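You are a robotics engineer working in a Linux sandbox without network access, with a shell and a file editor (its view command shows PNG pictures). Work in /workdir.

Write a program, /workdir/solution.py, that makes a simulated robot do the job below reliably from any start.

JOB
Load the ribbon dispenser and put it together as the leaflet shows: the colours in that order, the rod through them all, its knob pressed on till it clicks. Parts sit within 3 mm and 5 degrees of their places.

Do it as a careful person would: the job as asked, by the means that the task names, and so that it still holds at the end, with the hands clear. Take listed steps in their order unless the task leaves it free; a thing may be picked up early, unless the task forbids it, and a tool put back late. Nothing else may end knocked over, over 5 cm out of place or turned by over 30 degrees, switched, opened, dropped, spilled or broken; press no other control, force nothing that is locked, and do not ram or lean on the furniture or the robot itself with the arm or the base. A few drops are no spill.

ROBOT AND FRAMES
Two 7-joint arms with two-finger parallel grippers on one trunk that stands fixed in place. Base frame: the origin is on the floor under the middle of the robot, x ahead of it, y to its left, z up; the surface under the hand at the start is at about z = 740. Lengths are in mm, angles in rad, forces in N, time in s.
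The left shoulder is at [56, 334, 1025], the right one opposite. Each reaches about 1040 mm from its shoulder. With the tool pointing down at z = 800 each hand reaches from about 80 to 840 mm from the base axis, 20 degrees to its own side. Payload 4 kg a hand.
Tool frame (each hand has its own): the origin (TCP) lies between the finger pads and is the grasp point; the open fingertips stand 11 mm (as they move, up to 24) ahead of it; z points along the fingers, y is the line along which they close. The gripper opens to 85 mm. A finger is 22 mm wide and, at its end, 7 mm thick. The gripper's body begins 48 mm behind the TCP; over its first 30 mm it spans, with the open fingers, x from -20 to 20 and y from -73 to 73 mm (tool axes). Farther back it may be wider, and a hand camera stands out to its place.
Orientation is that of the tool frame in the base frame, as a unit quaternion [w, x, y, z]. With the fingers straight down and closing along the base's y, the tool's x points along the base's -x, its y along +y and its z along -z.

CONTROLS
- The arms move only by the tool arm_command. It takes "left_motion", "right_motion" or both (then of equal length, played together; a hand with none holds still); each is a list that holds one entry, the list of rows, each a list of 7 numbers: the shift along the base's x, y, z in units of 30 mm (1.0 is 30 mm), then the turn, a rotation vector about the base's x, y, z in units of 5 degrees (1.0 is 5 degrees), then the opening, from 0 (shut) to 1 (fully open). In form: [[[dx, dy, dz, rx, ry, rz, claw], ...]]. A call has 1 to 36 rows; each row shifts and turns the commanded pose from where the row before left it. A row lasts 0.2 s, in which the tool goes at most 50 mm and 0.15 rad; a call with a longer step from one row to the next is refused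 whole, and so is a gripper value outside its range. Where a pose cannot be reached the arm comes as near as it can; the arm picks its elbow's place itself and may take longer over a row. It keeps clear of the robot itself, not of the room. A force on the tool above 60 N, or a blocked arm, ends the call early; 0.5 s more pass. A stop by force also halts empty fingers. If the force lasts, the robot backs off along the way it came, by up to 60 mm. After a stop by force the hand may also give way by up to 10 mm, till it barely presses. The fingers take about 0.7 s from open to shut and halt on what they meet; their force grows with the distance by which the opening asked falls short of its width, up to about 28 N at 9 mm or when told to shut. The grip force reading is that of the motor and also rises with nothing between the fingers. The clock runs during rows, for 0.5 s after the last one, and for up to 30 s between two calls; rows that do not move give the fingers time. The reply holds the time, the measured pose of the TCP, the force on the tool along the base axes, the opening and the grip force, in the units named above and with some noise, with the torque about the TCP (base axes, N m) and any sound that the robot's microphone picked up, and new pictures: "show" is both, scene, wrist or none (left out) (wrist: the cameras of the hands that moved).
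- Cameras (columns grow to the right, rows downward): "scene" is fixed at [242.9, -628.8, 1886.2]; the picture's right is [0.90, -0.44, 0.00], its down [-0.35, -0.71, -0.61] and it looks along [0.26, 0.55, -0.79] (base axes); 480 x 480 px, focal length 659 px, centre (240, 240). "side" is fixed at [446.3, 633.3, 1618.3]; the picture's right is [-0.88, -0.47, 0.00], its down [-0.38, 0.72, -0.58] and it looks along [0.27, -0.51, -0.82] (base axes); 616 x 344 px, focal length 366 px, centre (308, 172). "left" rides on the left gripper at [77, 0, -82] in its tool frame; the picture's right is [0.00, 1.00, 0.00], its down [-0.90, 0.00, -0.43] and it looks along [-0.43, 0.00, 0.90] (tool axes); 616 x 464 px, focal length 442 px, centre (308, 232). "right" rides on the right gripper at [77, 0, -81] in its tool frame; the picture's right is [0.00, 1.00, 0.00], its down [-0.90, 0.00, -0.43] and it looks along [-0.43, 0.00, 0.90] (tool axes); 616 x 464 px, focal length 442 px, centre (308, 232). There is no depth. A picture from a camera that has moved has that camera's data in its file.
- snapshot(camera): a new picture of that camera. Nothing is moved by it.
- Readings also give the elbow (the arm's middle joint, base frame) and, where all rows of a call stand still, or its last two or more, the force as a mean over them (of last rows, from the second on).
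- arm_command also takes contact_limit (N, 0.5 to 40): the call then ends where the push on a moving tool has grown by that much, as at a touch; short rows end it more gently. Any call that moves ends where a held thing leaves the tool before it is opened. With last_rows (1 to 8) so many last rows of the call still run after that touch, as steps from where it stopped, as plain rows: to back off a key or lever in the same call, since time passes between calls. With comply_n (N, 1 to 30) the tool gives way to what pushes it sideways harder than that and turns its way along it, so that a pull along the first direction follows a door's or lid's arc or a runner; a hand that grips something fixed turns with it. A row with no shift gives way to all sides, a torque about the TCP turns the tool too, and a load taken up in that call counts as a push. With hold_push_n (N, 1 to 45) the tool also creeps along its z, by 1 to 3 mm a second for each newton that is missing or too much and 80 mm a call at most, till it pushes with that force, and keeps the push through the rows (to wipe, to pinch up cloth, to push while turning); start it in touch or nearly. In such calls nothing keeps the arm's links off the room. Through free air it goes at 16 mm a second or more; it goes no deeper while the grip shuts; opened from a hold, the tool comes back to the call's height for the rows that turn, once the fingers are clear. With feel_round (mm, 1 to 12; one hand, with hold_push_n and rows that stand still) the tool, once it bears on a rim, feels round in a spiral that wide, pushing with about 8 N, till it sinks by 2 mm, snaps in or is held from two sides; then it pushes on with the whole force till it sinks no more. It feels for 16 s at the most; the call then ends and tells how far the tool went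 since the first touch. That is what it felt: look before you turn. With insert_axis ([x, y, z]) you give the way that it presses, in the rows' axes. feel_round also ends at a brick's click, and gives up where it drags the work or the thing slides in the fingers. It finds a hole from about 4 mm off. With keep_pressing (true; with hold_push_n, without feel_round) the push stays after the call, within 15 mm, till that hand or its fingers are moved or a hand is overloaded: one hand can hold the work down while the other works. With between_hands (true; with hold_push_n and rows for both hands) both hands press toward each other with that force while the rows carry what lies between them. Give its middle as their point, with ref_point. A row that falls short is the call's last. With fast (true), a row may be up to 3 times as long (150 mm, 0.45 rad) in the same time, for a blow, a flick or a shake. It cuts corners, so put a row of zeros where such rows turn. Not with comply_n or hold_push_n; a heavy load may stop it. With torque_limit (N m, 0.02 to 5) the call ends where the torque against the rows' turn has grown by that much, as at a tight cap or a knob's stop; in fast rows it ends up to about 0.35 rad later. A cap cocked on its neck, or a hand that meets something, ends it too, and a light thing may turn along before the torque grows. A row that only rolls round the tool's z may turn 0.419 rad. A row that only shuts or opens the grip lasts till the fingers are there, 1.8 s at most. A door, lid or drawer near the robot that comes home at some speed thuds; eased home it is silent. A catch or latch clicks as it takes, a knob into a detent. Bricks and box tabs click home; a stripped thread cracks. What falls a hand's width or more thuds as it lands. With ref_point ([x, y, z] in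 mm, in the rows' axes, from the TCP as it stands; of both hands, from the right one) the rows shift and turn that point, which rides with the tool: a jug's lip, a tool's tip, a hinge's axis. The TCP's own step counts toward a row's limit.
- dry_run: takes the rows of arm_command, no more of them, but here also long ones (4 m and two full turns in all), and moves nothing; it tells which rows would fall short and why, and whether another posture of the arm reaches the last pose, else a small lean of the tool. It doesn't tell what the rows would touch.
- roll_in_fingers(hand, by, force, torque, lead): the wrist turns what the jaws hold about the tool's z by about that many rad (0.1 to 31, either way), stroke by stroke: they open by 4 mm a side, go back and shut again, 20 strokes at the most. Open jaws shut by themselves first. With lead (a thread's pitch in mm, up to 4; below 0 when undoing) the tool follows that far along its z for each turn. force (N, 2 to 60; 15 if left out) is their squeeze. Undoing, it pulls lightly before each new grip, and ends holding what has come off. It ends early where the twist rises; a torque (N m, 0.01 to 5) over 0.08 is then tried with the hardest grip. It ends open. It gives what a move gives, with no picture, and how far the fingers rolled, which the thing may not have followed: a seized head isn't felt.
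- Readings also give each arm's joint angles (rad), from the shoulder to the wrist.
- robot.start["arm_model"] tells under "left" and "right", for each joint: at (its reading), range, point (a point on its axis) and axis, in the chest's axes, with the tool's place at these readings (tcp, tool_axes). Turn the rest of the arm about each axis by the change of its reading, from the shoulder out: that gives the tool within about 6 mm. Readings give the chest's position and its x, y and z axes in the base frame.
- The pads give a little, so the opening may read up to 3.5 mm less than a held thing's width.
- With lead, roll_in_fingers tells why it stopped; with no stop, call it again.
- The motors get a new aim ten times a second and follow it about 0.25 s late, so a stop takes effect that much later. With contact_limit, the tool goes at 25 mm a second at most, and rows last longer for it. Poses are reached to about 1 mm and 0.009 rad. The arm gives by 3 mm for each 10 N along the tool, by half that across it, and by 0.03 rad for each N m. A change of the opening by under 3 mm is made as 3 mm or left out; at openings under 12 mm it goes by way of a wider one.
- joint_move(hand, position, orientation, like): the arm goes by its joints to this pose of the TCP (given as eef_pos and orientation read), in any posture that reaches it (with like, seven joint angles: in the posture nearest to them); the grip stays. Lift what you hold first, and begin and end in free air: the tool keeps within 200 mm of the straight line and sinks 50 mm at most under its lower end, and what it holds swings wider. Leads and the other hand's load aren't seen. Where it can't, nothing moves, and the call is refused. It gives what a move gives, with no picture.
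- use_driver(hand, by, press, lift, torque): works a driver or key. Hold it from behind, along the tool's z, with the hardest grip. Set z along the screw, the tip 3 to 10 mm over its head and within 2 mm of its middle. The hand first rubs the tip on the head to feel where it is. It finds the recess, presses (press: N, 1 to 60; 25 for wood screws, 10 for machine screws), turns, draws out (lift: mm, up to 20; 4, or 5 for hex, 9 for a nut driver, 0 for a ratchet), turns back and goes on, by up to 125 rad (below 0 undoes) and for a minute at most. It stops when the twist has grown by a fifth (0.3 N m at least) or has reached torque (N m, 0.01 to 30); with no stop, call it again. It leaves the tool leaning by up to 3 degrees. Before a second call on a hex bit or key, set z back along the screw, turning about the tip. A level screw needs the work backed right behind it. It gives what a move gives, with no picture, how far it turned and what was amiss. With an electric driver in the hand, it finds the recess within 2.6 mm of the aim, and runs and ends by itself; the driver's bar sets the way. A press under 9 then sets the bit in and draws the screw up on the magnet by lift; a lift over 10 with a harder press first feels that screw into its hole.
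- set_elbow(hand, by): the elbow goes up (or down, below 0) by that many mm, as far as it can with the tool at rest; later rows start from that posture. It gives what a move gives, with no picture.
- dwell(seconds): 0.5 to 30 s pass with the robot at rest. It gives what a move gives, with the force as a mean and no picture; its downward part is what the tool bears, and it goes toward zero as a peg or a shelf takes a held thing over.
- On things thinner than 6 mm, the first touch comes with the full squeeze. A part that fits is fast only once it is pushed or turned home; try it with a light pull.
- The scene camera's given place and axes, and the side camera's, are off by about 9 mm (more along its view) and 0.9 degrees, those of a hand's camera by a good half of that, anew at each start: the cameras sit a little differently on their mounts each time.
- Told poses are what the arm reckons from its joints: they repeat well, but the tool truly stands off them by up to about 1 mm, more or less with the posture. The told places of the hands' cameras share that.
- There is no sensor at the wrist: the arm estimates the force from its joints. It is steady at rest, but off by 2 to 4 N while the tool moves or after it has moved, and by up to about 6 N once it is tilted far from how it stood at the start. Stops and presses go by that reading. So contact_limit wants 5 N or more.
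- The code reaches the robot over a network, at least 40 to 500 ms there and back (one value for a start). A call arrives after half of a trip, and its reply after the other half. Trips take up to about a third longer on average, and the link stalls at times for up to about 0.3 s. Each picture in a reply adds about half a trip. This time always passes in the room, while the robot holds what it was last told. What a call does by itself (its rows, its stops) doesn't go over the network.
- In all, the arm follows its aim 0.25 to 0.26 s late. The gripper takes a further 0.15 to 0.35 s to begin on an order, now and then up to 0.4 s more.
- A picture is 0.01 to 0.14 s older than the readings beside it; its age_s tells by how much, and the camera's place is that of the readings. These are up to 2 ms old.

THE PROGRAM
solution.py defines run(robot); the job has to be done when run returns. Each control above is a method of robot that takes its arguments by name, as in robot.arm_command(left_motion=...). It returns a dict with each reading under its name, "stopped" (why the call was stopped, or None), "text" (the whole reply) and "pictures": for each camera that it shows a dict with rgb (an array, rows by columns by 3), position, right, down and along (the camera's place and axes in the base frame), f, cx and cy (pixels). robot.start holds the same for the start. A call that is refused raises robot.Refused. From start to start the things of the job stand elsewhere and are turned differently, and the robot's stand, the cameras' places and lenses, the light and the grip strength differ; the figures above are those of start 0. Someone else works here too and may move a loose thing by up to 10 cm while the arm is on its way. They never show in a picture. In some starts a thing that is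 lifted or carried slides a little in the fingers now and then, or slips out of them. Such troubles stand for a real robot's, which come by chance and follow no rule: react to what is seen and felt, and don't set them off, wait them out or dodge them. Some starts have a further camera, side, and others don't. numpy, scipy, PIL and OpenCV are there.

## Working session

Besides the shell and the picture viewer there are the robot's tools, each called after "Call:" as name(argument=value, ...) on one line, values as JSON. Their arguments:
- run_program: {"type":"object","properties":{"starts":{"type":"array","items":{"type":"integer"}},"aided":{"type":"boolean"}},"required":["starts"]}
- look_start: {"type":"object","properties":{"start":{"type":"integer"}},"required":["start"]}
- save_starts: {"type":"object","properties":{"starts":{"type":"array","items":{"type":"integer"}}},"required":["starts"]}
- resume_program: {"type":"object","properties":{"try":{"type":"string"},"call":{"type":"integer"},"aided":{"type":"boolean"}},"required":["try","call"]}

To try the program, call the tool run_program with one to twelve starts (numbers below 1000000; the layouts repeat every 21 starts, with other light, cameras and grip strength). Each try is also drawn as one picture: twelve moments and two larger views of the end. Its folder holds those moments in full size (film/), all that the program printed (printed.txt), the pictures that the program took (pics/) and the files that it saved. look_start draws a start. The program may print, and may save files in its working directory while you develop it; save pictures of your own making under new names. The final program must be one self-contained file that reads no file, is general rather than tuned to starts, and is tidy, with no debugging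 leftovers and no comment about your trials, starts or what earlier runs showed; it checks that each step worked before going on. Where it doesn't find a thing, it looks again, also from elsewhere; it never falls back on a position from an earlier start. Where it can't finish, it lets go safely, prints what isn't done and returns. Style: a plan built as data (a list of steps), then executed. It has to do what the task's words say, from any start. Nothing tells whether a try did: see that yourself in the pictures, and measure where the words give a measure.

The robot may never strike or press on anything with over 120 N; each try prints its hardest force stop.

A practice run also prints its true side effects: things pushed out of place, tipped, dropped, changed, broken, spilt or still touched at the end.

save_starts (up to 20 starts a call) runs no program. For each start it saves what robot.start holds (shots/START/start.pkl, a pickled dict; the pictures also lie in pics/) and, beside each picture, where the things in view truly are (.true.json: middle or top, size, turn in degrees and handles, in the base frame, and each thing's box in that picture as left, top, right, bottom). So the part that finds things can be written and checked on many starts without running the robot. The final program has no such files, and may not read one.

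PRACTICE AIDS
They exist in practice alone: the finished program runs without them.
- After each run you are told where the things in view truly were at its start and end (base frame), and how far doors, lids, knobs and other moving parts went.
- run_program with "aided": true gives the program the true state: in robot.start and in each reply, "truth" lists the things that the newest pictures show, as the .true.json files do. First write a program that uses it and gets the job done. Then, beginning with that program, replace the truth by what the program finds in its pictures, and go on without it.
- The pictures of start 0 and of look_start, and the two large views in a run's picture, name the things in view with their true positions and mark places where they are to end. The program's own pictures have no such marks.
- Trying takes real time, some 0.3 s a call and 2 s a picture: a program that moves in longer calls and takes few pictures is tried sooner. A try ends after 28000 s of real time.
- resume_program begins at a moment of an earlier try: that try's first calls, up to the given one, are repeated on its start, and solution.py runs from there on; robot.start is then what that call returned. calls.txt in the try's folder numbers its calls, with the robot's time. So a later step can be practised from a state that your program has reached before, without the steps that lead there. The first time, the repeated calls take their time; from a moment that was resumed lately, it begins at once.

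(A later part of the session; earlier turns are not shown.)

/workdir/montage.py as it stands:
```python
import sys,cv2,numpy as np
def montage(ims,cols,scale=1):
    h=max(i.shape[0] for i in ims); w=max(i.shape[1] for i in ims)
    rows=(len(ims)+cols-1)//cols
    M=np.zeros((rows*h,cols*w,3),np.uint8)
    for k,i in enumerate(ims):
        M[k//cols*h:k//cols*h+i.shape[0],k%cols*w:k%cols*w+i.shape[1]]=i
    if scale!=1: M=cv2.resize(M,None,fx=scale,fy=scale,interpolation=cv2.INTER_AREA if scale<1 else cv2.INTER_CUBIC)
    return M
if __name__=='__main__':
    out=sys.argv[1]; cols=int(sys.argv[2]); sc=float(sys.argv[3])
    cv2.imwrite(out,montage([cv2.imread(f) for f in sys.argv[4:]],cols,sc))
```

Call:
run_program(starts=[11,14,15,16,17,18,19,20])

```text
start 11: the program ran to its end; ended at 1025 s after 380 calls; force stops 0; side effects: none; picture: runs/036_start11/film.png
truly, at the start (base frame, mm): dispenser frame middle [695.0, 71.0, 782.0], turned -113.0 degrees; ribbon reel middle [753.0, 368.0, 777.0], turned -172.0 degrees; ribbon reel middle [671.0, 291.0, 777.0], turned -172.0 degrees; ribbon reel middle [762.0, 304.0, 777.0], turned -172.0 degrees; ribbon reel middle [653.0, 420.0, 777.0], turned -172.0 degrees; ribbon reel middle [744.0, 433.0, 777.0], turned -172.0 degrees; ribbon reel middle [662.0, 356.0, 777.0], turned -172.0 degrees; back panel middle [835.0, 379.0, 781.0], turned -82.0 degrees; notched guide middle [758.0, -249.0, 766.0], turned -90.0 degrees; reel rod middle [708.0, -249.0, 764.0], turned 0.0 degrees; dispenser lid middle [841.0, -249.0, 773.0], turned -90.0 degrees; end knob middle [657.0, -249.0, 759.0], turned 180.0 degrees; reel rack middle [736.0, 366.0, 752.0], turned -82.0 degrees
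truly, at the end (base frame, mm): dispenser frame middle [497.0, -6.0, 782.0], turned -92.0 degrees; ribbon reel middle [500.0, 79.0, 781.0], turned -2.0 degrees; ribbon reel middle [499.0, 45.0, 781.0], turned -2.0 degrees; ribbon reel middle [498.0, 11.0, 781.0], turned 178.0 degrees; ribbon reel middle [497.0, -23.0, 781.0], turned -2.0 degrees; ribbon reel middle [494.0, -57.0, 781.0], turned -2.0 degrees; ribbon reel middle [494.0, -90.0, 781.0], turned 178.0 degrees; back panel middle [534.0, -8.0, 785.0], turned 88.0 degrees; notched guide middle [460.0, -5.0, 770.0], turned -92.0 degrees; reel rod middle [496.0, -9.0, 780.0], turned -2.0 degrees; dispenser lid middle [497.0, -6.0, 831.0], turned -92.0 degrees; end knob middle [501.0, 119.0, 780.0], turned -2.0 degrees; reel rack middle [738.0, 366.0, 752.0], turned -82.0 degrees; rod board middle [761.0, -249.0, 752.0], turned -90.0 degrees
DROPS [['guide', -0.38, 0], ['guide', 0.29, 0], ['panel', 0.36, 0], ['knob', -0.44, 1]]
[p8 c23] stand the frame on the mat: the frame is not where it was
[p38 c171] press the knob on: the knob was dropped on purpose at -0.44
[p43 c192] press the knob on: the knob is not on the mat
[p52 c244] slot in the guide: the guide was dropped on purpose at -0.38
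[p56 c257] slot in the guide: the guide was dropped on purpose at 0.29
[p68 c309] slot in the back panel: the panel was dropped on purpose at 0.36
The dispenser is loaded and put together.
calls 380 pics 84 clock 1025 real 1573

start 14: the program ran to its end; ended at 4053 s after 1070 calls; force stops 0; side effects: none; picture: runs/036_start14/film.png
truly, at the start (base frame, mm): dispenser frame middle [674.0, 80.0, 782.0], turned -121.0 degrees; ribbon reel middle [721.0, 426.0, 777.0], turned 177.0 degrees; ribbon reel middle [626.0, 366.0, 777.0], turned 177.0 degrees; ribbon reel middle [718.0, 361.0, 777.0], turned 177.0 degrees; ribbon reel middle [633.0, 496.0, 777.0], turned 177.0 degrees; ribbon reel middle [725.0, 491.0, 777.0], turned 177.0 degrees; ribbon reel middle [630.0, 431.0, 777.0], turned 177.0 degrees; back panel middle [804.0, 422.0, 781.0], turned -93.0 degrees; notched guide middle [705.0, -225.0, 766.0], turned -90.0 degrees; reel rod middle [656.0, -225.0, 764.0], turned 0.0 degrees; dispenser lid middle [788.0, -225.0, 773.0], turned -90.0 degrees; end knob middle [605.0, -225.0, 759.0], turned 180.0 degrees; rod board middle [710.0, -225.0, 752.0], turned -90.0 degrees; reel rack middle [704.0, 427.0, 752.0], turned -93.0 degrees
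truly, at the end (base frame, mm): dispenser frame middle [501.0, -1.0, 782.0], turned -90.0 degrees; ribbon reel middle [501.0, 84.0, 781.0], turned 0.0 degrees; ribbon reel middle [502.0, 50.0, 781.0], turned 0.0 degrees; ribbon reel middle [501.0, 16.0, 781.0], turned 180.0 degrees; ribbon reel middle [500.0, -18.0, 781.0], turned 179.0 degrees; ribbon reel middle [501.0, -52.0, 781.0], turned 180.0 degrees; ribbon reel middle [500.0, -86.0, 781.0], turned 0.0 degrees; back panel middle [693.0, 403.0, 766.0], turned -72.0 degrees; notched guide middle [464.0, 0.0, 770.0], turned -90.0 degrees; reel rod middle [501.0, -4.0, 780.0], turned 0.0 degrees; dispenser lid middle [788.0, -225.0, 773.0], turned -90.0 degrees; end knob middle [502.0, 124.0, 780.0], turned 1.0 degrees; reel rack middle [606.0, 426.0, 752.0], turned -93.0 degrees; rod board middle [710.0, -225.0, 752.0], turned -90.0 degrees
DROPS [['guide', -0.2, 0], ['guide', -0.48, 0], ['panel', -0.0, 0], ['lid', -0.05, 0]]
[p37 c181] slot in the guide: the guide was dropped on purpose at -0.20
[p41 c194] slot in the guide: the guide was dropped on purpose at -0.48
[p54 c241] slot in the back panel: the panel was dropped on purpose at -0.00
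[p109 c360] slot in the back panel: the panel is not between the fingers
[p115 c380] slot in the back panel: the panel is not between the fingers
[p135 c428] slot in the back panel: the panel is not between the fingers
[p155 c478] slot in the back panel: the panel is not between the fingers
[p238 c664] slot in the back panel: the panel is not between the fingers
[p325 c859] slot in the back panel: the panel is not between the fingers
[p414 c1066] slot in the back panel: the panel is not between the fingers
Not done: slot in the back panel; put the rack back; put the lid on
calls 1070 pics 414 clock 4054 real 5692

start 15: the program ran to its end; ended at 971 s after 373 calls; force stops 0; side effects: none; picture: runs/036_start15/film.png
truly, at the start (base frame, mm): dispenser frame middle [656.0, 69.0, 782.0], turned -93.0 degrees; ribbon reel middle [693.0, 347.0, 777.0], turned -174.0 degrees; ribbon reel middle [608.0, 272.0, 777.0], turned -174.0 degrees; ribbon reel middle [700.0, 282.0, 777.0], turned -174.0 degrees; ribbon reel middle [594.0, 401.0, 777.0], turned -174.0 degrees; ribbon reel middle [685.0, 411.0, 777.0], turned -174.0 degrees; ribbon reel middle [601.0, 336.0, 777.0], turned -174.0 degrees; back panel middle [775.0, 356.0, 781.0], turned -84.0 degrees; notched guide middle [707.0, -261.0, 766.0], turned -92.0 degrees; reel rod middle [658.0, -260.0, 764.0], turned -2.0 degrees; dispenser lid middle [790.0, -263.0, 773.0], turned -92.0 degrees; end knob middle [607.0, -258.0, 759.0], turned 178.0 degrees; reel rack middle [676.0, 345.0, 752.0], turned -84.0 degrees
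truly, at the end (base frame, mm): dispenser frame middle [497.0, -4.0, 782.0], turned -90.0 degrees; ribbon reel middle [497.0, 81.0, 781.0], turned -180.0 degrees; ribbon reel middle [496.0, 48.0, 781.0], turned 0.0 degrees; ribbon reel middle [497.0, 14.0, 781.0], turned -179.0 degrees; ribbon reel middle [497.0, -21.0, 781.0], turned -178.0 degrees; ribbon reel middle [497.0, -54.0, 781.0], turned 0.0 degrees; ribbon reel middle [497.0, -89.0, 781.0], turned 180.0 degrees; back panel middle [534.0, -3.0, 785.0], turned -90.0 degrees; notched guide middle [460.0, -3.0, 770.0], turned -90.0 degrees; reel rod middle [497.0, -7.0, 780.0], turned 0.0 degrees; dispenser lid middle [497.0, -3.0, 831.0], turned -90.0 degrees; end knob middle [496.0, 121.0, 780.0], turned -180.0 degrees; reel rack middle [676.0, 344.0, 752.0], turned -84.0 degrees; rod board middle [711.0, -261.0, 752.0], turned -92.0 degrees
DROPS [['guide', -0.53, 0], ['guide', -0.15, 0], ['panel', 0.17, 0], ['frame', -0.26, 0]]
[p8 c26] stand the frame on the mat: the frame was dropped on purpose at -0.26
[rec p10 c32] stand the frame on the mat: the frame is not where it was
[p45 c219] slot in the guide: the guide was dropped on purpose at -0.53
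[p56 c246] slot in the guide: the guide was dropped on purpose at -0.15
[p67 c286] slot in the back panel: the panel was dropped on purpose at 0.17
[p79 c337] put the lid on: the lid slipped out of the fingers
The dispenser is loaded and put together.
calls 373 pics 87 clock 971 real 1716

start 16: the program ran to its end; ended at 1083 s after 364 calls; force stops 0; side effects: none; picture: runs/036_start16/film.png
truly, at the start (base frame, mm): dispenser frame middle [643.0, -6.0, 782.0], turned -79.0 degrees; ribbon reel middle [693.0, 326.0, 777.0], turned -178.0 degrees; ribbon reel middle [603.0, 259.0, 777.0], turned -178.0 degrees; ribbon reel middle [695.0, 261.0, 777.0], turned -178.0 degrees; ribbon reel middle [599.0, 389.0, 777.0], turned -178.0 degrees; ribbon reel middle [691.0, 391.0, 777.0], turned -178.0 degrees; ribbon reel middle [601.0, 324.0, 777.0], turned -178.0 degrees; back panel middle [776.0, 328.0, 781.0], turned -88.0 degrees; notched guide middle [657.0, -349.0, 766.0], turned -92.0 degrees; reel rod middle [607.0, -348.0, 764.0], turned -2.0 degrees; dispenser lid middle [740.0, -352.0, 773.0], turned -92.0 degrees; end knob middle [556.0, -346.0, 759.0], turned 178.0 degrees; reel rack middle [676.0, 326.0, 752.0], turned -88.0 degrees
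truly, at the end (base frame, mm): dispenser frame middle [454.0, -6.0, 782.0], turned -91.0 degrees; ribbon reel middle [455.0, 80.0, 781.0], turned 179.0 degrees; ribbon reel middle [454.0, 45.0, 781.0], turned -1.0 degrees; ribbon reel middle [454.0, 11.0, 781.0], turned 179.0 degrees; ribbon reel middle [454.0, -23.0, 781.0], turned 179.0 degrees; ribbon reel middle [453.0, -56.0, 781.0], turned 179.0 degrees; ribbon reel middle [453.0, -91.0, 781.0], turned 179.0 degrees; back panel middle [491.0, -7.0, 785.0], turned -91.0 degrees; notched guide middle [417.0, -4.0, 770.0], turned -91.0 degrees; reel rod middle [453.0, -10.0, 780.0], turned -1.0 degrees; dispenser lid middle [454.0, -5.0, 831.0], turned -91.0 degrees; end knob middle [455.0, 119.0, 780.0], turned -1.0 degrees; rod board middle [663.0, -350.0, 752.0], turned -92.0 degrees; reel rack middle [676.0, 324.0, 752.0], turned -89.0 degrees
DROPS [['guide', -0.5, 0], ['guide', 0.84, 0], ['panel', -0.38, 0], ['frame', 0.73, 0]]
[p8 c26] stand the frame on the mat: the frame was dropped on purpose at 0.73
[p41 c218] slot in the guide: the guide was dropped on purpose at -0.50
[p45 c231] slot in the guide: the guide was dropped on purpose at 0.84
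[p62 c304] slot in the back panel: the panel was dropped on purpose at -0.38
The dispenser is loaded and put together.
calls 364 pics 77 clock 1082 real 1715

start 17: the program ran to its end; ended at 1131 s after 377 calls; force stops 0; side effects: none; picture: runs/036_start17/film.png
truly, at the start (base frame, mm): dispenser frame middle [713.0, 91.0, 782.0], turned -99.0 degrees; ribbon reel middle [745.0, 405.0, 777.0], turned -173.0 degrees; ribbon reel middle [662.0, 329.0, 777.0], turned -173.0 degrees; ribbon reel middle [753.0, 341.0, 777.0], turned -173.0 degrees; ribbon reel middle [645.0, 458.0, 777.0], turned -173.0 degrees; ribbon reel middle [736.0, 469.0, 777.0], turned -173.0 degrees; ribbon reel middle [654.0, 393.0, 777.0], turned -173.0 degrees; back panel middle [827.0, 416.0, 781.0], turned -83.0 degrees; notched guide middle [755.0, -225.0, 766.0], turned -90.0 degrees; reel rod middle [706.0, -225.0, 764.0], turned 0.0 degrees; dispenser lid middle [838.0, -225.0, 773.0], turned -90.0 degrees; end knob middle [655.0, -225.0, 759.0], turned 180.0 degrees; reel rack middle [728.0, 403.0, 752.0], turned -83.0 degrees
truly, at the end (base frame, mm): dispenser frame middle [500.0, -4.0, 782.0], turned -90.0 degrees; ribbon reel middle [500.0, 82.0, 781.0], turned -180.0 degrees; ribbon reel middle [500.0, 47.0, 781.0], turned 0.0 degrees; ribbon reel middle [500.0, 14.0, 781.0], turned -180.0 degrees; ribbon reel middle [500.0, -21.0, 781.0], turned 180.0 degrees; ribbon reel middle [500.0, -54.0, 781.0], turned 0.0 degrees; ribbon reel middle [501.0, -89.0, 781.0], turned 0.0 degrees; back panel middle [537.0, -4.0, 785.0], turned 90.0 degrees; notched guide middle [464.0, -4.0, 770.0], turned -90.0 degrees; reel rod middle [500.0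, -7.0, 780.0], turned 0.0 degrees; dispenser lid middle [501.0, -3.0, 831.0], turned -90.0 degrees; end knob middle [499.0, 121.0, 780.0], turned -180.0 degrees; reel rack middle [728.0, 402.0, 752.0], turned -82.0 degrees
DROPS [['guide', -0.5, 0], ['guide', -0.2, 0], ['panel', 0.45, 0], ['lid', -0.09, 0]]
[p37 c190] slot in the guide: the guide was dropped on purpose at -0.50
[p45 c211] slot in the guide: the guide was dropped on purpose at -0.20
[p49 c225] slot in the guide: the guide is not between the fingers
[p53 c239] slot in the guide: the guide is not between the fingers
[p64 c279] slot in the back panel: the panel was dropped on purpose at 0.45
[p76 c326] put the lid on: the lid is not where it was
[p81 c341] put the lid on: the lid was dropped on purpose at -0.09
The dispenser is loaded and put together.
calls 377 pics 89 clock 1130 real 1890

start 18: the program ran to its end; ended at 913 s after 355 calls; force stops 0; side effects: none; picture: runs/036_start18/film.png
truly, at the start (base frame, mm): dispenser frame middle [690.0, 35.0, 782.0], turned -112.0 degrees; ribbon reel middle [761.0, 387.0, 777.0], turned -162.0 degrees; ribbon reel middle [693.0, 297.0, 777.0], turned -162.0 degrees; ribbon reel middle [780.0, 325.0, 777.0], turned -162.0 degrees; ribbon reel middle [653.0, 421.0, 777.0], turned -162.0 degrees; ribbon reel middle [741.0, 449.0, 777.0], turned -162.0 degrees; ribbon reel middle [673.0, 359.0, 777.0], turned -162.0 degrees; back panel middle [840.0, 412.0, 781.0], turned -72.0 degrees; notched guide middle [755.0, -275.0, 766.0], turned -90.0 degrees; reel rod middle [706.0, -275.0, 764.0], turned 0.0 degrees; dispenser lid middle [838.0, -275.0, 773.0], turned -90.0 degrees; end knob middle [655.0, -275.0, 759.0],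 turned 180.0 degrees; rod board middle [760.0, -275.0, 752.0], turned -90.0 degrees; reel rack middle [745.0, 382.0, 752.0], turned -72.0 degrees
truly, at the end (base frame, mm): dispenser frame middle [501.0, -9.0, 782.0], turned -90.0 degrees; ribbon reel middle [501.0, 76.0, 781.0], turned 0.0 degrees; ribbon reel middle [501.0, 43.0, 781.0], turned 0.0 degrees; ribbon reel middle [502.0, 9.0, 781.0], turned 0.0 degrees; ribbon reel middle [501.0, -25.0, 781.0], turned 0.0 degrees; ribbon reel middle [500.0, -59.0, 781.0], turned 179.0 degrees; ribbon reel middle [499.0, -93.0, 781.0], turned -1.0 degrees; back panel middle [538.0, -9.0, 785.0], turned -90.0 degrees; notched guide middle [463.0, -9.0, 770.0], turned -90.0 degrees; reel rod middle [500.0, -12.0, 780.0], turned 0.0 degrees; dispenser lid middle [501.0, -9.0, 831.0], turned -90.0 degrees; end knob middle [501.0, 116.0, 780.0], turned 180.0 degrees; reel rack middle [745.0, 380.0, 752.0], turned -72.0 degrees; rod board middle [759.0, -275.0, 752.0], turned -90.0 degrees
DROPS [['guide', 0.99, 0], ['guide', -0.14, 0], ['panel', -0.0, 0], ['orange', 0.39, 0]]
[p13 c49] load the orange reel: the orange reel was dropped on purpose at 0.39
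[p41 c205] slot in the guide: the guide was dropped on purpose at 0.99
[p45 c219] slot in the guide: the guide was dropped on purpose at -0.14
[p49 c233] slot in the guide: the guide slipped out of the fingers
[p61 c285] slot in the back panel: the panel was dropped on purpose at -0.00
The dispenser is loaded and put together.
calls 355 pics 80 clock 913 real 1501

start 19: the program ran to its end; ended at 681 s after 252 calls; force stops 0; side effects: none; picture: runs/036_start19/film.png
truly, at the start (base frame, mm): dispenser frame middle [640.0, 75.0, 782.0], turned -91.0 degrees; ribbon reel middle [694.0, 415.0, 777.0], turned 175.0 degrees; ribbon reel middle [596.0, 359.0, 777.0], turned 175.0 degrees; ribbon reel middle [688.0, 350.0, 777.0], turned 175.0 degrees; ribbon reel middle [609.0, 488.0, 777.0], turned 175.0 degrees; ribbon reel middle [700.0, 480.0, 777.0], turned 175.0 degrees; ribbon reel middle [602.0, 424.0, 777.0], turned 175.0 degrees; back panel middle [776.0, 407.0, 781.0], turned -95.0 degrees; notched guide middle [711.0, -235.0, 766.0], turned -90.0 degrees; reel rod middle [662.0, -236.0, 764.0], turned 0.0 degrees; dispenser lid middle [794.0, -235.0, 773.0], turned -90.0 degrees; end knob middle [611.0, -236.0, 759.0], turned -180.0 degrees; reel rack middle [677.0, 417.0, 752.0], turned -95.0 degrees
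truly, at the end (base frame, mm): dispenser frame middle [499.0, 28.0, 782.0], turned -88.0 degrees; ribbon reel middle [491.0, 94.0, 801.0], turned 91.0 degrees; ribbon reel middle [494.0, 53.0, 799.0], turned 93.0 degrees; ribbon reel middle [495.0, 35.0, 799.0], turned 97.0 degrees; ribbon reel middle [497.0, 0.0, 791.0], turned 92.0 degrees; ribbon reel middle [499.0, -26.0, 785.0], turned 95.0 degrees; ribbon reel middle [500.0, -58.0, 781.0], turned 93.0 degrees; back panel middle [775.0, 408.0, 781.0], turned -95.0 degrees; notched guide middle [711.0, -235.0, 766.0], turned -90.0 degrees; reel rod middle [497.0, -2.0, 791.0], turned -24.0 degrees; dispenser lid middle [794.0, -235.0, 773.0], turned -90.0 degrees; end knob middle [619.0, 19.0, 751.0], turned 180.0 degrees; reel rack middle [675.0, 417.0, 752.0], turned -95.0 degrees; rod board middle [717.0, -235.0, 752.0], turned -90.0 degrees
DROPS [['guide', 0.7, 0], ['guide', 0.77, 0], ['panel', 0.91, 0], ['knob', -0.24, 0]]
[p32 c153] lay the knob on the mat: the knob was dropped on purpose at -0.24
[p39 c199] press the knob on: the knob did not click
[p40 c203] press the knob on: the frame is not where it was
[p47 c225] press the knob on: the left arm was held up: out of reach
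[p47 c228] press the knob on: the left arm was held up: out of reach
[p47 c231] press the knob on: the left arm was held up: out of reach
[p47 c234] press the knob on: the left arm was held up: out of reach
[p47 c237] press the knob on: the left arm was held up: out of reach
[p47 c240] press the knob on: the left arm was held up: out of reach
Not done: press the knob on; slot in the guide; draw the rack within reach; slot in the back panel; put the rack back; put the lid on
calls 252 pics 47 clock 681 real 1144

start 20: the program ran to its end; ended at 925 s after 357 calls; force stops 0; side effects: none; picture: runs/036_start20/film.png
truly, at the start (base frame, mm): dispenser frame middle [657.0, 69.0, 782.0], turned -72.0 degrees; ribbon reel middle [704.0, 383.0, 777.0], turned 170.0 degrees; ribbon reel middle [602.0, 335.0, 777.0], turned 170.0 degrees; ribbon reel middle [693.0, 319.0, 777.0], turned 170.0 degrees; ribbon reel middle [625.0, 463.0, 777.0], turned 170.0 degrees; ribbon reel middle [715.0, 447.0, 777.0], turned 170.0 degrees; ribbon reel middle [613.0, 399.0, 777.0], turned 170.0 degrees; back panel middle [786.0, 369.0, 781.0], turned -100.0 degrees; notched guide middle [705.0, -225.0, 766.0], turned -90.0 degrees; reel rod middle [656.0, -225.0, 764.0], turned 0.0 degrees; dispenser lid middle [788.0, -225.0, 773.0], turned -90.0 degrees; end knob middle [605.0, -225.0, 759.0], turned 180.0 degrees; reel rack middle [687.0, 386.0, 752.0], turned -100.0 degrees; rod board middle [710.0, -225.0, 752.0], turned -90.0 degrees
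truly, at the end (base frame, mm): dispenser frame middle [501.0, -2.0, 782.0], turned -90.0 degrees; ribbon reel middle [502.0, 84.0, 781.0], turned -180.0 degrees; ribbon reel middle [501.0, 49.0, 781.0], turned -180.0 degrees; ribbon reel middle [502.0, 15.0, 781.0], turned -180.0 degrees; ribbon reel middle [501.0, -18.0, 781.0], turned 180.0 degrees; ribbon reel middle [501.0, -53.0, 781.0], turned 180.0 degrees; ribbon reel middle [502.0, -87.0, 781.0], turned 180.0 degrees; back panel middle [538.0, -2.0, 785.0], turned 90.0 degrees; notched guide middle [464.0, -1.0, 770.0], turned -90.0 degrees; reel rod middle [500.0, -5.0, 780.0], turned 0.0 degrees; dispenser lid middle [501.0, -2.0, 831.0], turned -90.0 degrees; end knob middle [500.0, 124.0, 780.0], turned -180.0 degrees; reel rack middle [687.0, 386.0, 752.0], turned -100.0 degrees; rod board middle [709.0, -225.0, 752.0], turned -90.0 degrees
DROPS [['guide', 0.44, 0], ['guide', 0.03, 0], ['panel', 0.91, 0], ['red', -0.33, 0]]
[p10 c37] load the red reel: the red reel was dropped on purpose at -0.33
[p41 c197] slot in the guide: the guide was dropped on purpose at 0.44
[p45 c211] slot in the guide: the guide was dropped on purpose at 0.03
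[p54 c248] slot in the guide: the guide does not sit in its place
[p62 c280] slot in the back panel: the panel was dropped on purpose at 0.91
The dispenser is loaded and put together.
calls 357 pics 80 clock 925 real 1708
```

```bash
cd /workdir; ./C 036_start19 138 228 190 | grep -v ' n1 d\[0. 0. 0.\]'
```

```text
 c138 t346 r n6 d[1. 20.7 -1.1] @ [505.1, -164.9, 792.6] F [-0.2, -0.7, 0.5] o 21.7 {'cl': 8} ["STOP 6 : the force on the tool changed by as much as was asked; the commanded pose now lies on
 c139 t348 r n4 d[-0.9 -13. 0.3] r[-0.4 -0.2 -0.] @ [503.4, -176.9, 793.4] F [1.2, 0.0, 1.5] o 21.7 
 c140 t349 r n5 d[0.3 19.1 -0.8] @ [504.4, -161.9, 792.4] F [0.0, -6.3, 1.6] o 21.7 {'cl': 8} 
 c141 t351 r n6 d[-0.9 20.1 0.3] @ [504.2, -157.4, 792.5] F [0.7, -1.9, 0.3] o 21.7 {'cl': 8} ["STOP 5 : the force on the tool changed by as much as was asked; the commanded pose now lies on
 c143 t354 r n2 d[0. 0. 70.] @ [503.1, -157.2, 862.7] F [1.3, -0.1, 1.3] o 37.6 
 c144 t356 l n1 d[-0.3 15. -0.] @ [500.4, 149.8, 817.2] F [0.0, 0.5, 0.9] o 0.0 {'cl': 20} 
 c145 t357 l n2 d[0. 0. 70.] @ [500.5, 149.7, 887.7] F [-0.8, 1.3, 0.1] o 0.0 
 c146 t363 l n21 d[-53.6 -156.5 78.4] r[23.3 -22.8 -91.1] @ [447.3, -6.6, 965.5] F [-0.8, 0.5, 1.0] o 85.1 
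 fit p31 frame OK m0.89 n758 [501.77 5.38 739.77 -0. 0.02 0.5]
 fit p31 rod OK m0.72 n95 [502.74 -108.69 779.78 -0.01 0.02 0.63]
== lay the knob on the mat (call 147, t363)
 c148 t367 l n11 d[-15.8 357. 54.9] r[0.1 25. -0.] @ [430.9, 351.8, 1020.5] F [-0.3, -0.4, 0.5] o 85.1 
 c149 t374 r n33 d[108. -77.6 -15.6] r[0.2 -21.9 179.1] @ [612.2, -233.9, 847.2] F [-0.9, 0.5, -0.4] o 37.6 
 fit p32 knob OK m0.97 n115 [610.58 -245.73 758.89 0. 0. 0.34]
 c151 t379 r n10 d[-1. -0.8 -69.7] @ [611.3, -235.2, 776.9] F [-1.0, 0.6, 1.5] o 37.6 {'cl': 8} 
 c153 t383 r n7 d[0.3 0.2 91.8] r[-0.2 -0.2 0.1] @ [611.4, -234.8, 869.5] F [0.3, 0.6, -0.6] o 33.8 
FORCED DROP knob -0.24
!! TROUBLE the knob was dropped on purpose at -0.24
== recover lay the knob on the mat#153
 c155 t386 r n1 d[0. 0. 0.8] @ [611.4, -235.3, 869.9] F [-0.5, -0.5, -0.1] o 0.0 
 c156 t391 r n19 d[-65.2 -10.2 184.1] r[16.2 -15.7 -90.6] @ [546.8, -245.3, 1054.2] F [-0.3, 0.8, -0.7] o 84.7 
 out p33 knob OK m0.93 n123 mid [612. -244. 756.] z-row [-0. 0.04 1.] yaw -87
 c158 t399 r n6 d[-44.6 45.3 -147.2] r[-0. -19. 0.] @ [502.5, -200.0, 906.5] F [0.4, 0.8, 1.7] o 84.7 
 c160 t401 r n2 d[0. 0. 62.6] @ [502.7, -200.4, 968.9] F [-0.3, 1.0, 1.2] o 84.7 
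 c161 t408 r n0 d[0. 0. 0.] @ [429.8, -350.2, 1019.7] F [0.8, 0.1, -1.5] o 84.7 
 c162 t410 r n7 d[181.3 60.6 -76.7] r[0. -8. 0.] @ [611.7, -289.4, 943.3] F [0.3, -0.2, -0.2] o 84.7 
 fit p35 frame OK m0.93 n120 [504.76 5.69 739.91 0. -0.01 -0.1]
 fit p35 knob OK m0.49 n240 [603.08 -246.34 756.93 2.01 -1.81 -87.08]
 out p35 knob OK m0.80 n247 mid [612. -245. 760.] z-row [-0. 0.02 1.] yaw 2
== lay the knob on the mat (call 163, t410)
 c164 t418 r n17 d[1.4 43.5 -95.1] r[-4.2 4.2 91.8] @ [613.1, -245.6, 848.3] F [0.2, 0.4, 0.5] o 36.5 
 fit p36 knob OK m0.90 n115 [611.71 -254.52 759.94 1.42 0.12 0.89]
 c166 t422 r n10 d[-1.2 0.9 -69.6] r[-0. -0. -0.9] @ [612.3, -245.0, 779.1] F [-0.8, -0.4, 0.3] o 36.5 {'cl': 8} 
 c168 t426 r n7 d[0.2 -0.1 92.1] r[0.2 0. 0.2] @ [611.7, -244.6, 872.2] F [1.0, 0.8, -0.5] o 22.0 
 c169 t430 r n12 d[8.2 264.6 -89.2] r[-1.4 -0.2 -1.1] @ [619.9, 19.7, 784.1] F [-0.1, 0.5, 0.4] o 22.0 
 c170 t431 r n4 d[0. 0. -14.6] @ [619.8, 19.6, 771.2] F [-1.9, -0.8, 5.1] o 22.0 {'cl': 7} 
 c171 t434 r n5 d[0. 0. 0.] @ [619.7, 19.5, 771.2] F [-0.2, 0.5, 0.5] o 25.8 
 c173 t437 r n2 d[0. 0. 70.] @ [619.5, 19.8, 838.7] F [0.1, 0.5, -2.3] o 36.1 
 fit p37 knob OK m0.84 n116 [621.66 9.18 751.04 0. -0. 0.13]
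== press the knob on (call 174, t437)
 c175 t441 r n15 d[-190.3 -369.6 180.5] r[-0.1 0.1 -90.] @ [429.6, -349.8, 1018.6] F [-0.2, 0.1, -0.6] o 36.1 
 c176 t447 l n18 d[191.6 -319.3 -182.9] r[-10.2 10.2 90.1] @ [623.3, 30.0, 838.3] F [0.0, 0.4, 2.7] o 36.1 
 fit p38 knob OK m0.92 n119 [621.53 10.25 751.2 0. 0. 0.49]
 c178 t451 l n10 d[-0.6 1. -68.3] r[0. 0. 0.4] @ [622.0, 32.0, 768.4] F [-0.5, -0.1, 1.5] o 36.1 {'cl': 8} 
 c180 t456 l n9 d[0.3 0.2 123.5] r[0.3 0. 0.2] @ [622.6, 32.1, 892.3] F [0.1, 1.2, 0.0] o 21.3 
 c181 t458 l n7 d[-117.1 119.8 2.2] r[-0. -0. -0.8] @ [505.0, 152.0, 894.3] F [-0.1, 0.6, 1.0] o 21.3 
 fit p39 frame OK m0.96 n257 [502.28 5.22 739.39 0.01 -0.01 0.55]
 fit p39 knob OK m0.84 n96 [504.76 131.18 877.55 -1.49 0.29 0.37]
 c183 t462 l n9 d[-4.1 8.7 -97.7] r[1.7 0. 0.5] @ [500.6, 160.9, 796.4] F [-0.4, 0.1, 2.2] o 21.3 
 c184 t466 r n18 d[73.9 184. -226.3] r[7.6 7.7 -89.5] @ [506.9, -167.6, 798.0] F [0.8, -5.6, 13.3] o 0.0 
 c185 t468 r n5 d[-2.5 20.6 -4.1] @ [503.4, -146.9, 793.3] F [0.2, -5.9, 11.9] o 0.0 {'cl': 10} 
 c186 t469 l n1 d[0. -2. -0.] @ [501.2, 159.2, 797.4] F [0.2, 1.2, 1.0] o 21.3 
 c187 t472 l n6 d[0.2 -17. -0.] @ [501.5, 145.6, 797.3] F [-0.8, 5.6, 2.2] o 21.3 {'cl': 7} 
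 c188 t473 l n3 d[-0.2 13.8 2.5] @ [501.0, 155.7, 799.8] F [-0.3, -0.7, 1.3] o 21.3 
 c189 t475 l n5 d[0.2 -14.9 -0.] @ [501.2, 150.3, 798.6] F [-0.7, 2.2, -0.3] o 21.3 {'cl': 7} ["STOP 5 : the force on the tool changed by as much as was asked; the commanded pose now lies on
 c190 t476 l n2 d[-0.1 8.3 -3.9] r[-0.2 -0.1 -0.1] @ [501.1, 157.5, 794.5] F [-0.2, -0.2, 1.7] o 21.3 
 c191 t478 l n6 d[0.2 -16.7 -0.] @ [501.7, 156.1, 794.1] F [0.9, 1.9, -0.9] o 21.3 {'cl': 7} ["STOP 4 : the force on the tool changed by as much as was asked; the commanded pose now lies on 
 c192 t479 l n1 d[1.9 2.5 3.1] r[-0.4 -0.1 -0.1] @ [502.6, 158.7, 797.1] F [-0.3, -0.1, -1.1] o 21.3 
 c193 t481 l n6 d[0.4 -17. -0.] @ [503.4, 147.4, 797.3] F [-0.6, -0.9, -0.6] o 21.3 {'cl': 7} ["STOP 6 : the force on the tool changed by as much as was asked; the commanded pose now lies on
 c194 t482 l n3 d[-4.8 11.2 -0.1] r[0.1 0.1 -0.3] @ [497.9, 159.3, 797.5] F [-0.6, -0.6, -1.7] o 21.3 
 c195 t484 l n6 d[0.2 -17. -0.] @ [498.8, 145.1, 798.1] F [-0.2, 5.2, 0.4] o 21.3 {'cl': 7} 
 c196 t486 l n1 d[-0.1 15. 0.] @ [498.2, 156.6, 797.9] F [-0.2, -0.2, 0.2] o 21.3 {'cl': 20} 
 c197 t487 l n2 d[0. 0. 70.] @ [498.0, 157.3, 868.7] F [0.2, 0.1, 1.4] o 21.3 
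 c198 t489 r n1 d[0.1 -15. -0.] @ [504.4, -164.0, 795.9] F [0.4, 0.0, -0.7] o 0.0 {'cl': 20} 
 c199 t490 r n2 d[0. 0. 70.] @ [503.7, -164.3, 866.1] F [0.8, 0.2, 0.8] o 0.0 
!! TROUBLE the knob did not click
== recover press the knob on#199
 c200 t491 r n1 d[0. 0. 4.7] @ [504.9, -164.3, 870.4] F [0.2, -0.7, -0.7] o 0.0 
== press the knob on (call 200, t491)
 c201 t492 l n2 d[-0.6 -0.1 24.3] r[-0.1 -0.1 -0.2] @ [497.4, 157.9, 892.9] F [-0.2, 0.9, 1.2] o 21.3 
 c202 t494 l n2 d[3.2 -6.7 -0.6] r[0.1 0.1 0.4] @ [501.0, 150.3, 892.3] F [-0.3, -0.8, 1.7] o 21.3 
 fit p40 frame FAIL m0.38 n250 [502.28 5.22 740. 0. 0. 0.55]
!! TROUBLE the frame is not where it was
== recover press the knob on#203
 c205 t500 l n17 d[-70.7 199.1 128.3] r[9. -8.9 -90.5] @ [430.2, 350.7, 1020.4] F [-0.8, -0.1, 0.8] o 21.3 
 c206 t506 r n21 d[-66.9 168.6 184.1] r[-23.8 -23.8 89.4] @ [437.7, 5.0, 1054.8] F [1.1, -0.1, -0.8] o 85.1 
 fit p41 ? FAIL m0.40 n2991 None
 c208 t521 r n4 d[-51.9 44.7 -0.3] r[-0.1 0. -0.] @ [386.1, 49.4, 1054.1] F [-0.4, -0.6, 0.8] o 85.1 
 fit p42 ? FAIL m0.49 n3208 None
 c210 t537 r n8 d[229.6 -0.2 -0.] @ [616.0, 48.9, 1054.1] F [0.6, 0.2, 0.5] o 85.1 
 fit p43 ? FAIL m0.43 n2916 None
 c212 t554 r n11 d[-230.1 -290.1 -0.1] r[-0.1 -0. -0.] @ [384.9, -240.5, 1054.3] F [0.4, 1.6, -0.2] o 85.1 
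 fit p44 ? FAIL m0.38 n1915 None
 c214 t570 r n8 d[229.5 0.1 0.2] @ [615.6, -240.1, 1054.2] F [-0.8, 0.4, -1.1] o 85.1 
 fit p45 ? FAIL m0.19 n587 None
 c216 t585 r n18 d[-293.5 570.3 -20.3] r[-0. -12. 0.] @ [352.9, 269.1, 1035.3] F [0.2, 1.1, 0.1] o 85.1 
 c217 t588 r n13 d[400. -220.1 7.3] r[0. 2.9 0.] @ [754.1, 49.2, 1043.3] F [-0.5, 1.0, 0.0] o 85.1 
 fit p46 ? FAIL m0.37 n777 None
 c219 t602 r n12 d[-260.4 279.8 -42.4] r[-0. -16. 0.] @ [545.9, 279.0, 1011.1] F [21.0, -23.7, 4.8] o 85.1 
 c220 t606 r n16 d[249.9 -520.3 43.6] r[-2.5 20. -0.5] @ [773.8, -225.2, 1049.8] F [0.6, -0.3, -0.8] o 85.1 
 c221 t610 r n17 d[-166.2 555.5 -112.2] r[1.9 -38.5 0.7] @ [631.7, 248.2, 953.5] F [1.0, -1.3, 1.1] o 85.1 
 c222 t615 r n21 d[-245.9 -729.5 101.2] r[0.3 35.1 0.1] @ [386.6, -481.2, 1054.6] F [-0.1, 1.8, -0.2] o 85.1 
 fit p47 ? OK m0.78 n229 [660.09 -642.55 740. -0. -0. -0.61]
== press the knob on (call 223, t615)
 c224 t627 l n1 d[-0.2 0.8 0.4] r[-0. 0.3 -0.1] @ [430.6, 350.4, 1020.3] F [-2.2, -0.3, 0.9] o 21.3 
 c225 t633 l n31 d[231.8 -848.6 -128.4] r[-8.7 8.8 89.5] @ [568.3, -159.6, 942.2] F [-1.2, 0.9, 1.2] o 21.3 
!! TROUBLE the left arm was held up: out of reach
== recover press the knob on#225
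== press the knob on (call 226, t634)
 c227 t635 l n1 d[-0.8 0.8 0.8] r[0.3 -0.3 -0.3] @ [567.6, -159.4, 943.9] F [-0.4, 0.4, -0.1] o 21.3 
 c228 t637 l n13 d[93.7 -338.3 -51.1] r[-4.8 1.8 36.] @ [567.9, -162.7, 942.1] F [-1.1, 0.2, 0.9] o 21.3 
```

```bash
cd /workdir && R=runs/036_start19; python montage.py v/m.png 3 0.8 $R/f031.jpg $R/f037.jpg $R/f038.jpg $R/f039.jpg $R/f040.jpg $R/f041.jpg
```

```text
(no output)
```

View /workdir/v/m.png

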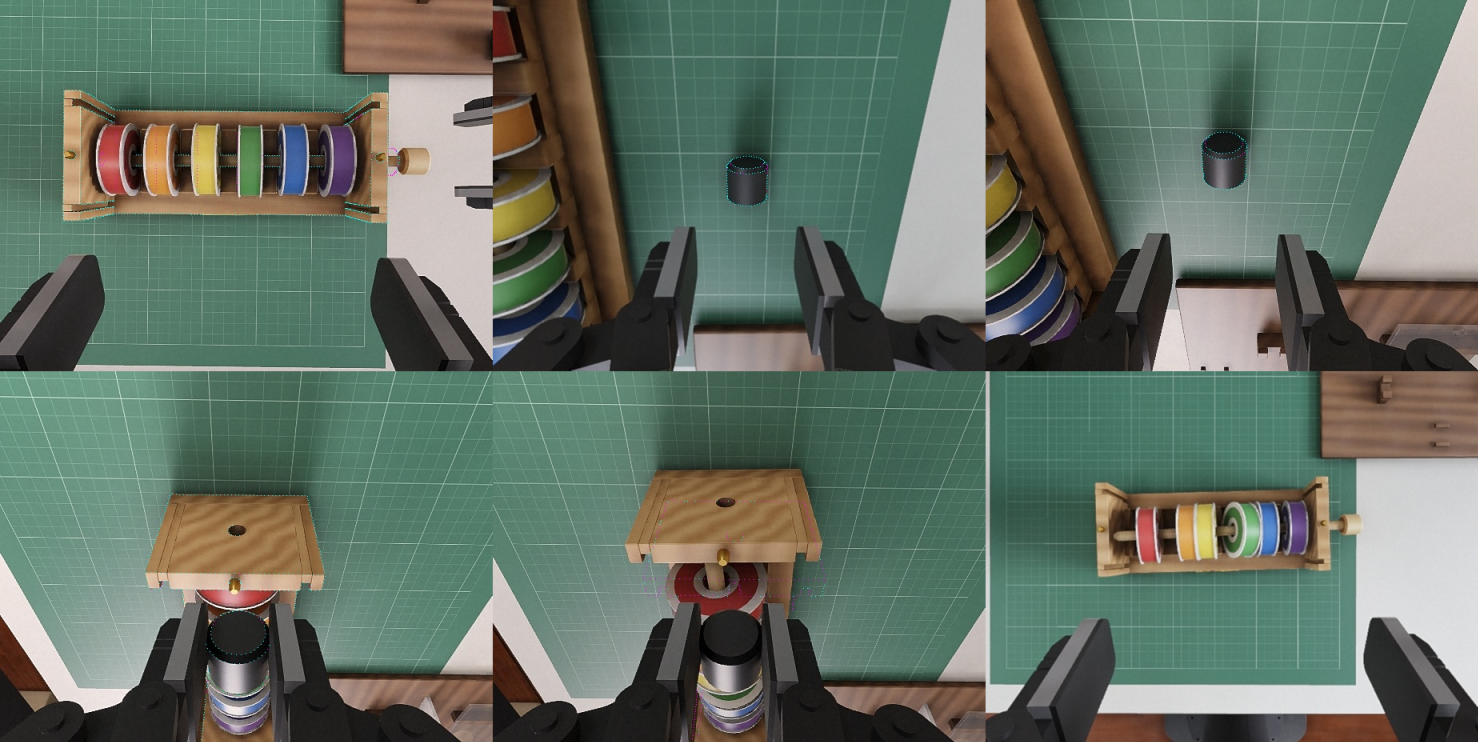

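```bash
cd /workdir && ./C 036_start19 118 142 150 | grep -v ' n1 d\[0. 0. 0.\]'; for r in runs/03[236]*; do echo -n "$(basename $r) "; sed -n '/== thread/,/== lay the knob/p' $r/log.txt | grep -E "fit.*frame|fit.*rod| r n[0-9]+ d.*contact_limit': 8|l n.*contact_limit': 10" | tail -n +3 | sed -E 's/ +/ /g; s/\[ /[/g' | awk '/frame/{printf "F%s ",$8} /rod/{r=$5" "$6} /^ c.* l /{for(i=1;i<=NF;i++) if($i=="@") printf "brace %s%s ",$(i+2),(/stopped/?"S":"")} /^ c.* r /{for(i=1;i<=NF;i++) if($i=="@") printf "%s%s ",$(i+2),(/stopped/?"S":"")} END{print r}' | tr -d ',' | cut -c1-200; done
```

```text
 c118 t297 r n20 d[232.4 -17.7 -174.7] r[22.3 22.3 -89.9] @ [662.3, -368.4, 845.6] F [0.2, -1.5, 2.6] o 38.0 
 fit p28 rod OK m0.98 n324 [662.52 -346.41 764.8 0.01 -0. 0.09]
 c120 t302 r n10 d[0.3 -1.1 -69.6] @ [662.0, -369.7, 775.6] F [-0.2, -0.4, 2.4] o 38.0 {'cl': 8} 
 c122 t305 r n3 d[-0.8 -0.5 31.7] r[-0. 0.2 0.2] @ [661.2, -370.5, 808.5] F [1.7, -1.0, -0.2] o 21.7 
 c123 t306 r n3 d[0.3 -38.2 -1.2] r[0. -0.2 0.8] @ [662.0, -408.3, 806.8] F [-0.7, 0.5, 0.8] o 21.7 
 c124 t308 r n1 d[-0.3 -0.4 0.8] r[-0.2 0.2 0.3] @ [662.1, -408.6, 807.7] F [-0.5, 0.4, 1.0] o 21.7 
 c125 t310 r n7 d[-152.3 0.4 -16.8] r[0.2 -0.2 -0.3] @ [508.8, -408.2, 790.8] F [1.2, 0.3, 1.3] o 21.7 
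 c126 t314 l n14 d[-37.2 -471.6 -89.6] r[-0. -44. 0.] @ [392.4, -121.8, 930.5] F [-1.5, 0.0, 0.6] o 85.1 
 c128 t317 l n9 d[136.6 -1.1 34.7] r[-0. 44. -0.] @ [529.0, -122.4, 965.3] F [-1.0, 0.8, -0.3] o 85.1 
 fit p30 frame OK m0.89 n531 [501.59 -7.42 740.08 -0.05 0.01 1.09]
 fit p30 rod OK m0.95 n370 [508.52 -384.77 779.21 -0.17 0.07 1.44]
 c130 t320 r n1 d[-1.1 -0.1 2.5] r[-0.2 0. -0.1] @ [507.6, -408.4, 793.1] F [1.6, -1.1, 0.9] o 21.7 
 c131 t326 l n18 d[-30.1 266.5 -148.4] r[-7.7 7.6 91.1] @ [499.5, 144.5, 817.7] F [-1.0, 0.4, 0.9] o 0.0 
 c132 t327 l n4 d[0.4 -20. 0.] @ [499.3, 124.5, 817.2] F [-0.9, 1.0, 0.8] o 0.0 {'cl': 10} 
 c133 t329 r n5 d[2.2 18.5 -0.] @ [509.8, -389.5, 793.3] F [0.1, -1.4, 1.5] o 21.7 {'cl': 8} 
 c134 t332 r n8 d[-0.7 29.6 -0.3] @ [509.2, -360.5, 793.1] F [0.2, -1.6, 0.9] o 21.7 {'cl': 8} 
 c135 t337 r n23 d[-2.3 90.6 -0.2] @ [506.7, -269.7, 793.0] F [0.1, -1.0, 1.4] o 21.7 {'cl': 8} 
 c136 t342 r n23 d[-2.2 91.8 -0.5] @ [505.1, -178.4, 793.0] F [0.6, -1.3, 1.2] o 21.7 {'cl': 8} 
 c137 t343 r n1 d[-1.2 -0.3 0.5] @ [502.9, -178.6, 793.5] F [2.2, 0.8, -0.4] o 21.7 
 c138 t346 r n6 d[1. 20.7 -1.1] @ [505.1, -164.9, 792.6] F [-0.2, -0.7, 0.5] o 21.7 {'cl': 8} ["STOP 6 : the force on the tool changed by as much as w
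 c139 t348 r n4 d[-0.9 -13. 0.3] r[-0.4 -0.2 -0.] @ [503.4, -176.9, 793.4] F [1.2, 0.0, 1.5] o 21.7 
 c140 t349 r n5 d[0.3 19.1 -0.8] @ [504.4, -161.9, 792.4] F [0.0, -6.3, 1.6] o 21.7 {'cl': 8} 
 c141 t351 r n6 d[-0.9 20.1 0.3] @ [504.2, -157.4, 792.5] F [0.7, -1.9, 0.3] o 21.7 {'cl': 8} ["STOP 5 : the force on the tool changed by as much as w
032_start24 F-7.52 brace 123.4 -390.3 -359.2 -270.1 -178.5 -158.0 -142.5 F-5.49 m0.95 n94
032_start25 F-7.62 brace 124.9 -388.0 -358.6 -269.0 -175.6 -156.1 -141.9 F-5.87 m0.94 n86
032_start26 F-7.6 brace 123.2 -388.7 -359.0 -269.2 -175.5 -157.1 -142.3 F-8.57 m0.96 n96
032_start27 F-49.57 brace 81.4 -433.7 -402.5 -313.3 -222.0 -201.3 -185.1 F-47.22 m0.93 n97
032_start28 F-2.62 brace 129.1 -381.6 -352.4 -262.1 -169.9 -150.6 -135.8 F-1.58 m0.91 n94
032_start29 F-6.74 brace 124.8 -386.4 -356.1 -266.6 -174.6 -154.7 -140.7 F-6.38 m0.92 n92
033_start0 F-2.01 brace 129.6 -383.7 -354.1 -264.1 -173.0 -152.0 -136.4 F-1.09 m0.97 n95
033_start11 F-3.52 brace 127.7 -387.6 -358.3 -269.0 -175.3 -156.2 -140.9 F-1.57 m0.93 n96
033_start12 F-1.9 -459.0 F-2.03 brace 129.9 -384.7 -354.5 -265.5 -174.4 -152.7 -138.3 F-0.44 m0.92 n101
033_start3 F-6.48 F-6.49 brace 123.9 -389.6 -359.0 -268.9 -176.7 -157.4 -142.2 F-5.52 m0.96 n89
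033_start7 F-5.34 brace 124.8 -386.5 -357.3 -267.6 -173.9 -154.6 -141.0 F-5.07 m0.94 n90
033_start8 F-5.04 brace 126.6 -387.0 -358.8 -266.7 -177.0 -155.5 -140.3 F-2.73 m0.93 n97
036_start11 F-1.62 brace 128.5 -386.2 -355.5 -266.1 -174.4 -153.4 -138.9 F-0.53 m0.90 n96
036_start14 F-2.35 brace 129.5 -385.0 -356.0 -266.1 -175.2 -153.3 -138.8 F-0.77 m0.93 n94
036_start15 F-5.73 F-5.91 brace 124.8 -387.5 -357.9 -268.2 -177.1 -154.7 -141.0 F-5.56 m0.89 n96
036_start16 F-9.09 brace 122.8 -390.3 -360.6 -270.8 -179.9 -158.8 -143.9 F-7.96 m0.97 n95
036_start17 F-5.88 brace 125.4 -387.6 -356.8 -266.6 -175.0 -155.3 -140.5 F-4.83 m0.94 n93
036_start18 F-8.87 brace 122.1 -389.5 -359.9 -270.0 -178.1 -156.9 -144.1 F-9.73 m0.96 n97
036_start19 F-7.42 brace 124.5 -389.5 -360.5 -269.7 -178.4 -164.9S -161.9 -157.4S F5.38 m0.72 n95
036_start20 F-2.5 brace 127.3 -383.8 -354.1 -263.9 -173.1 -151.9 -137.9 F-2.03 m0.91 n99
```

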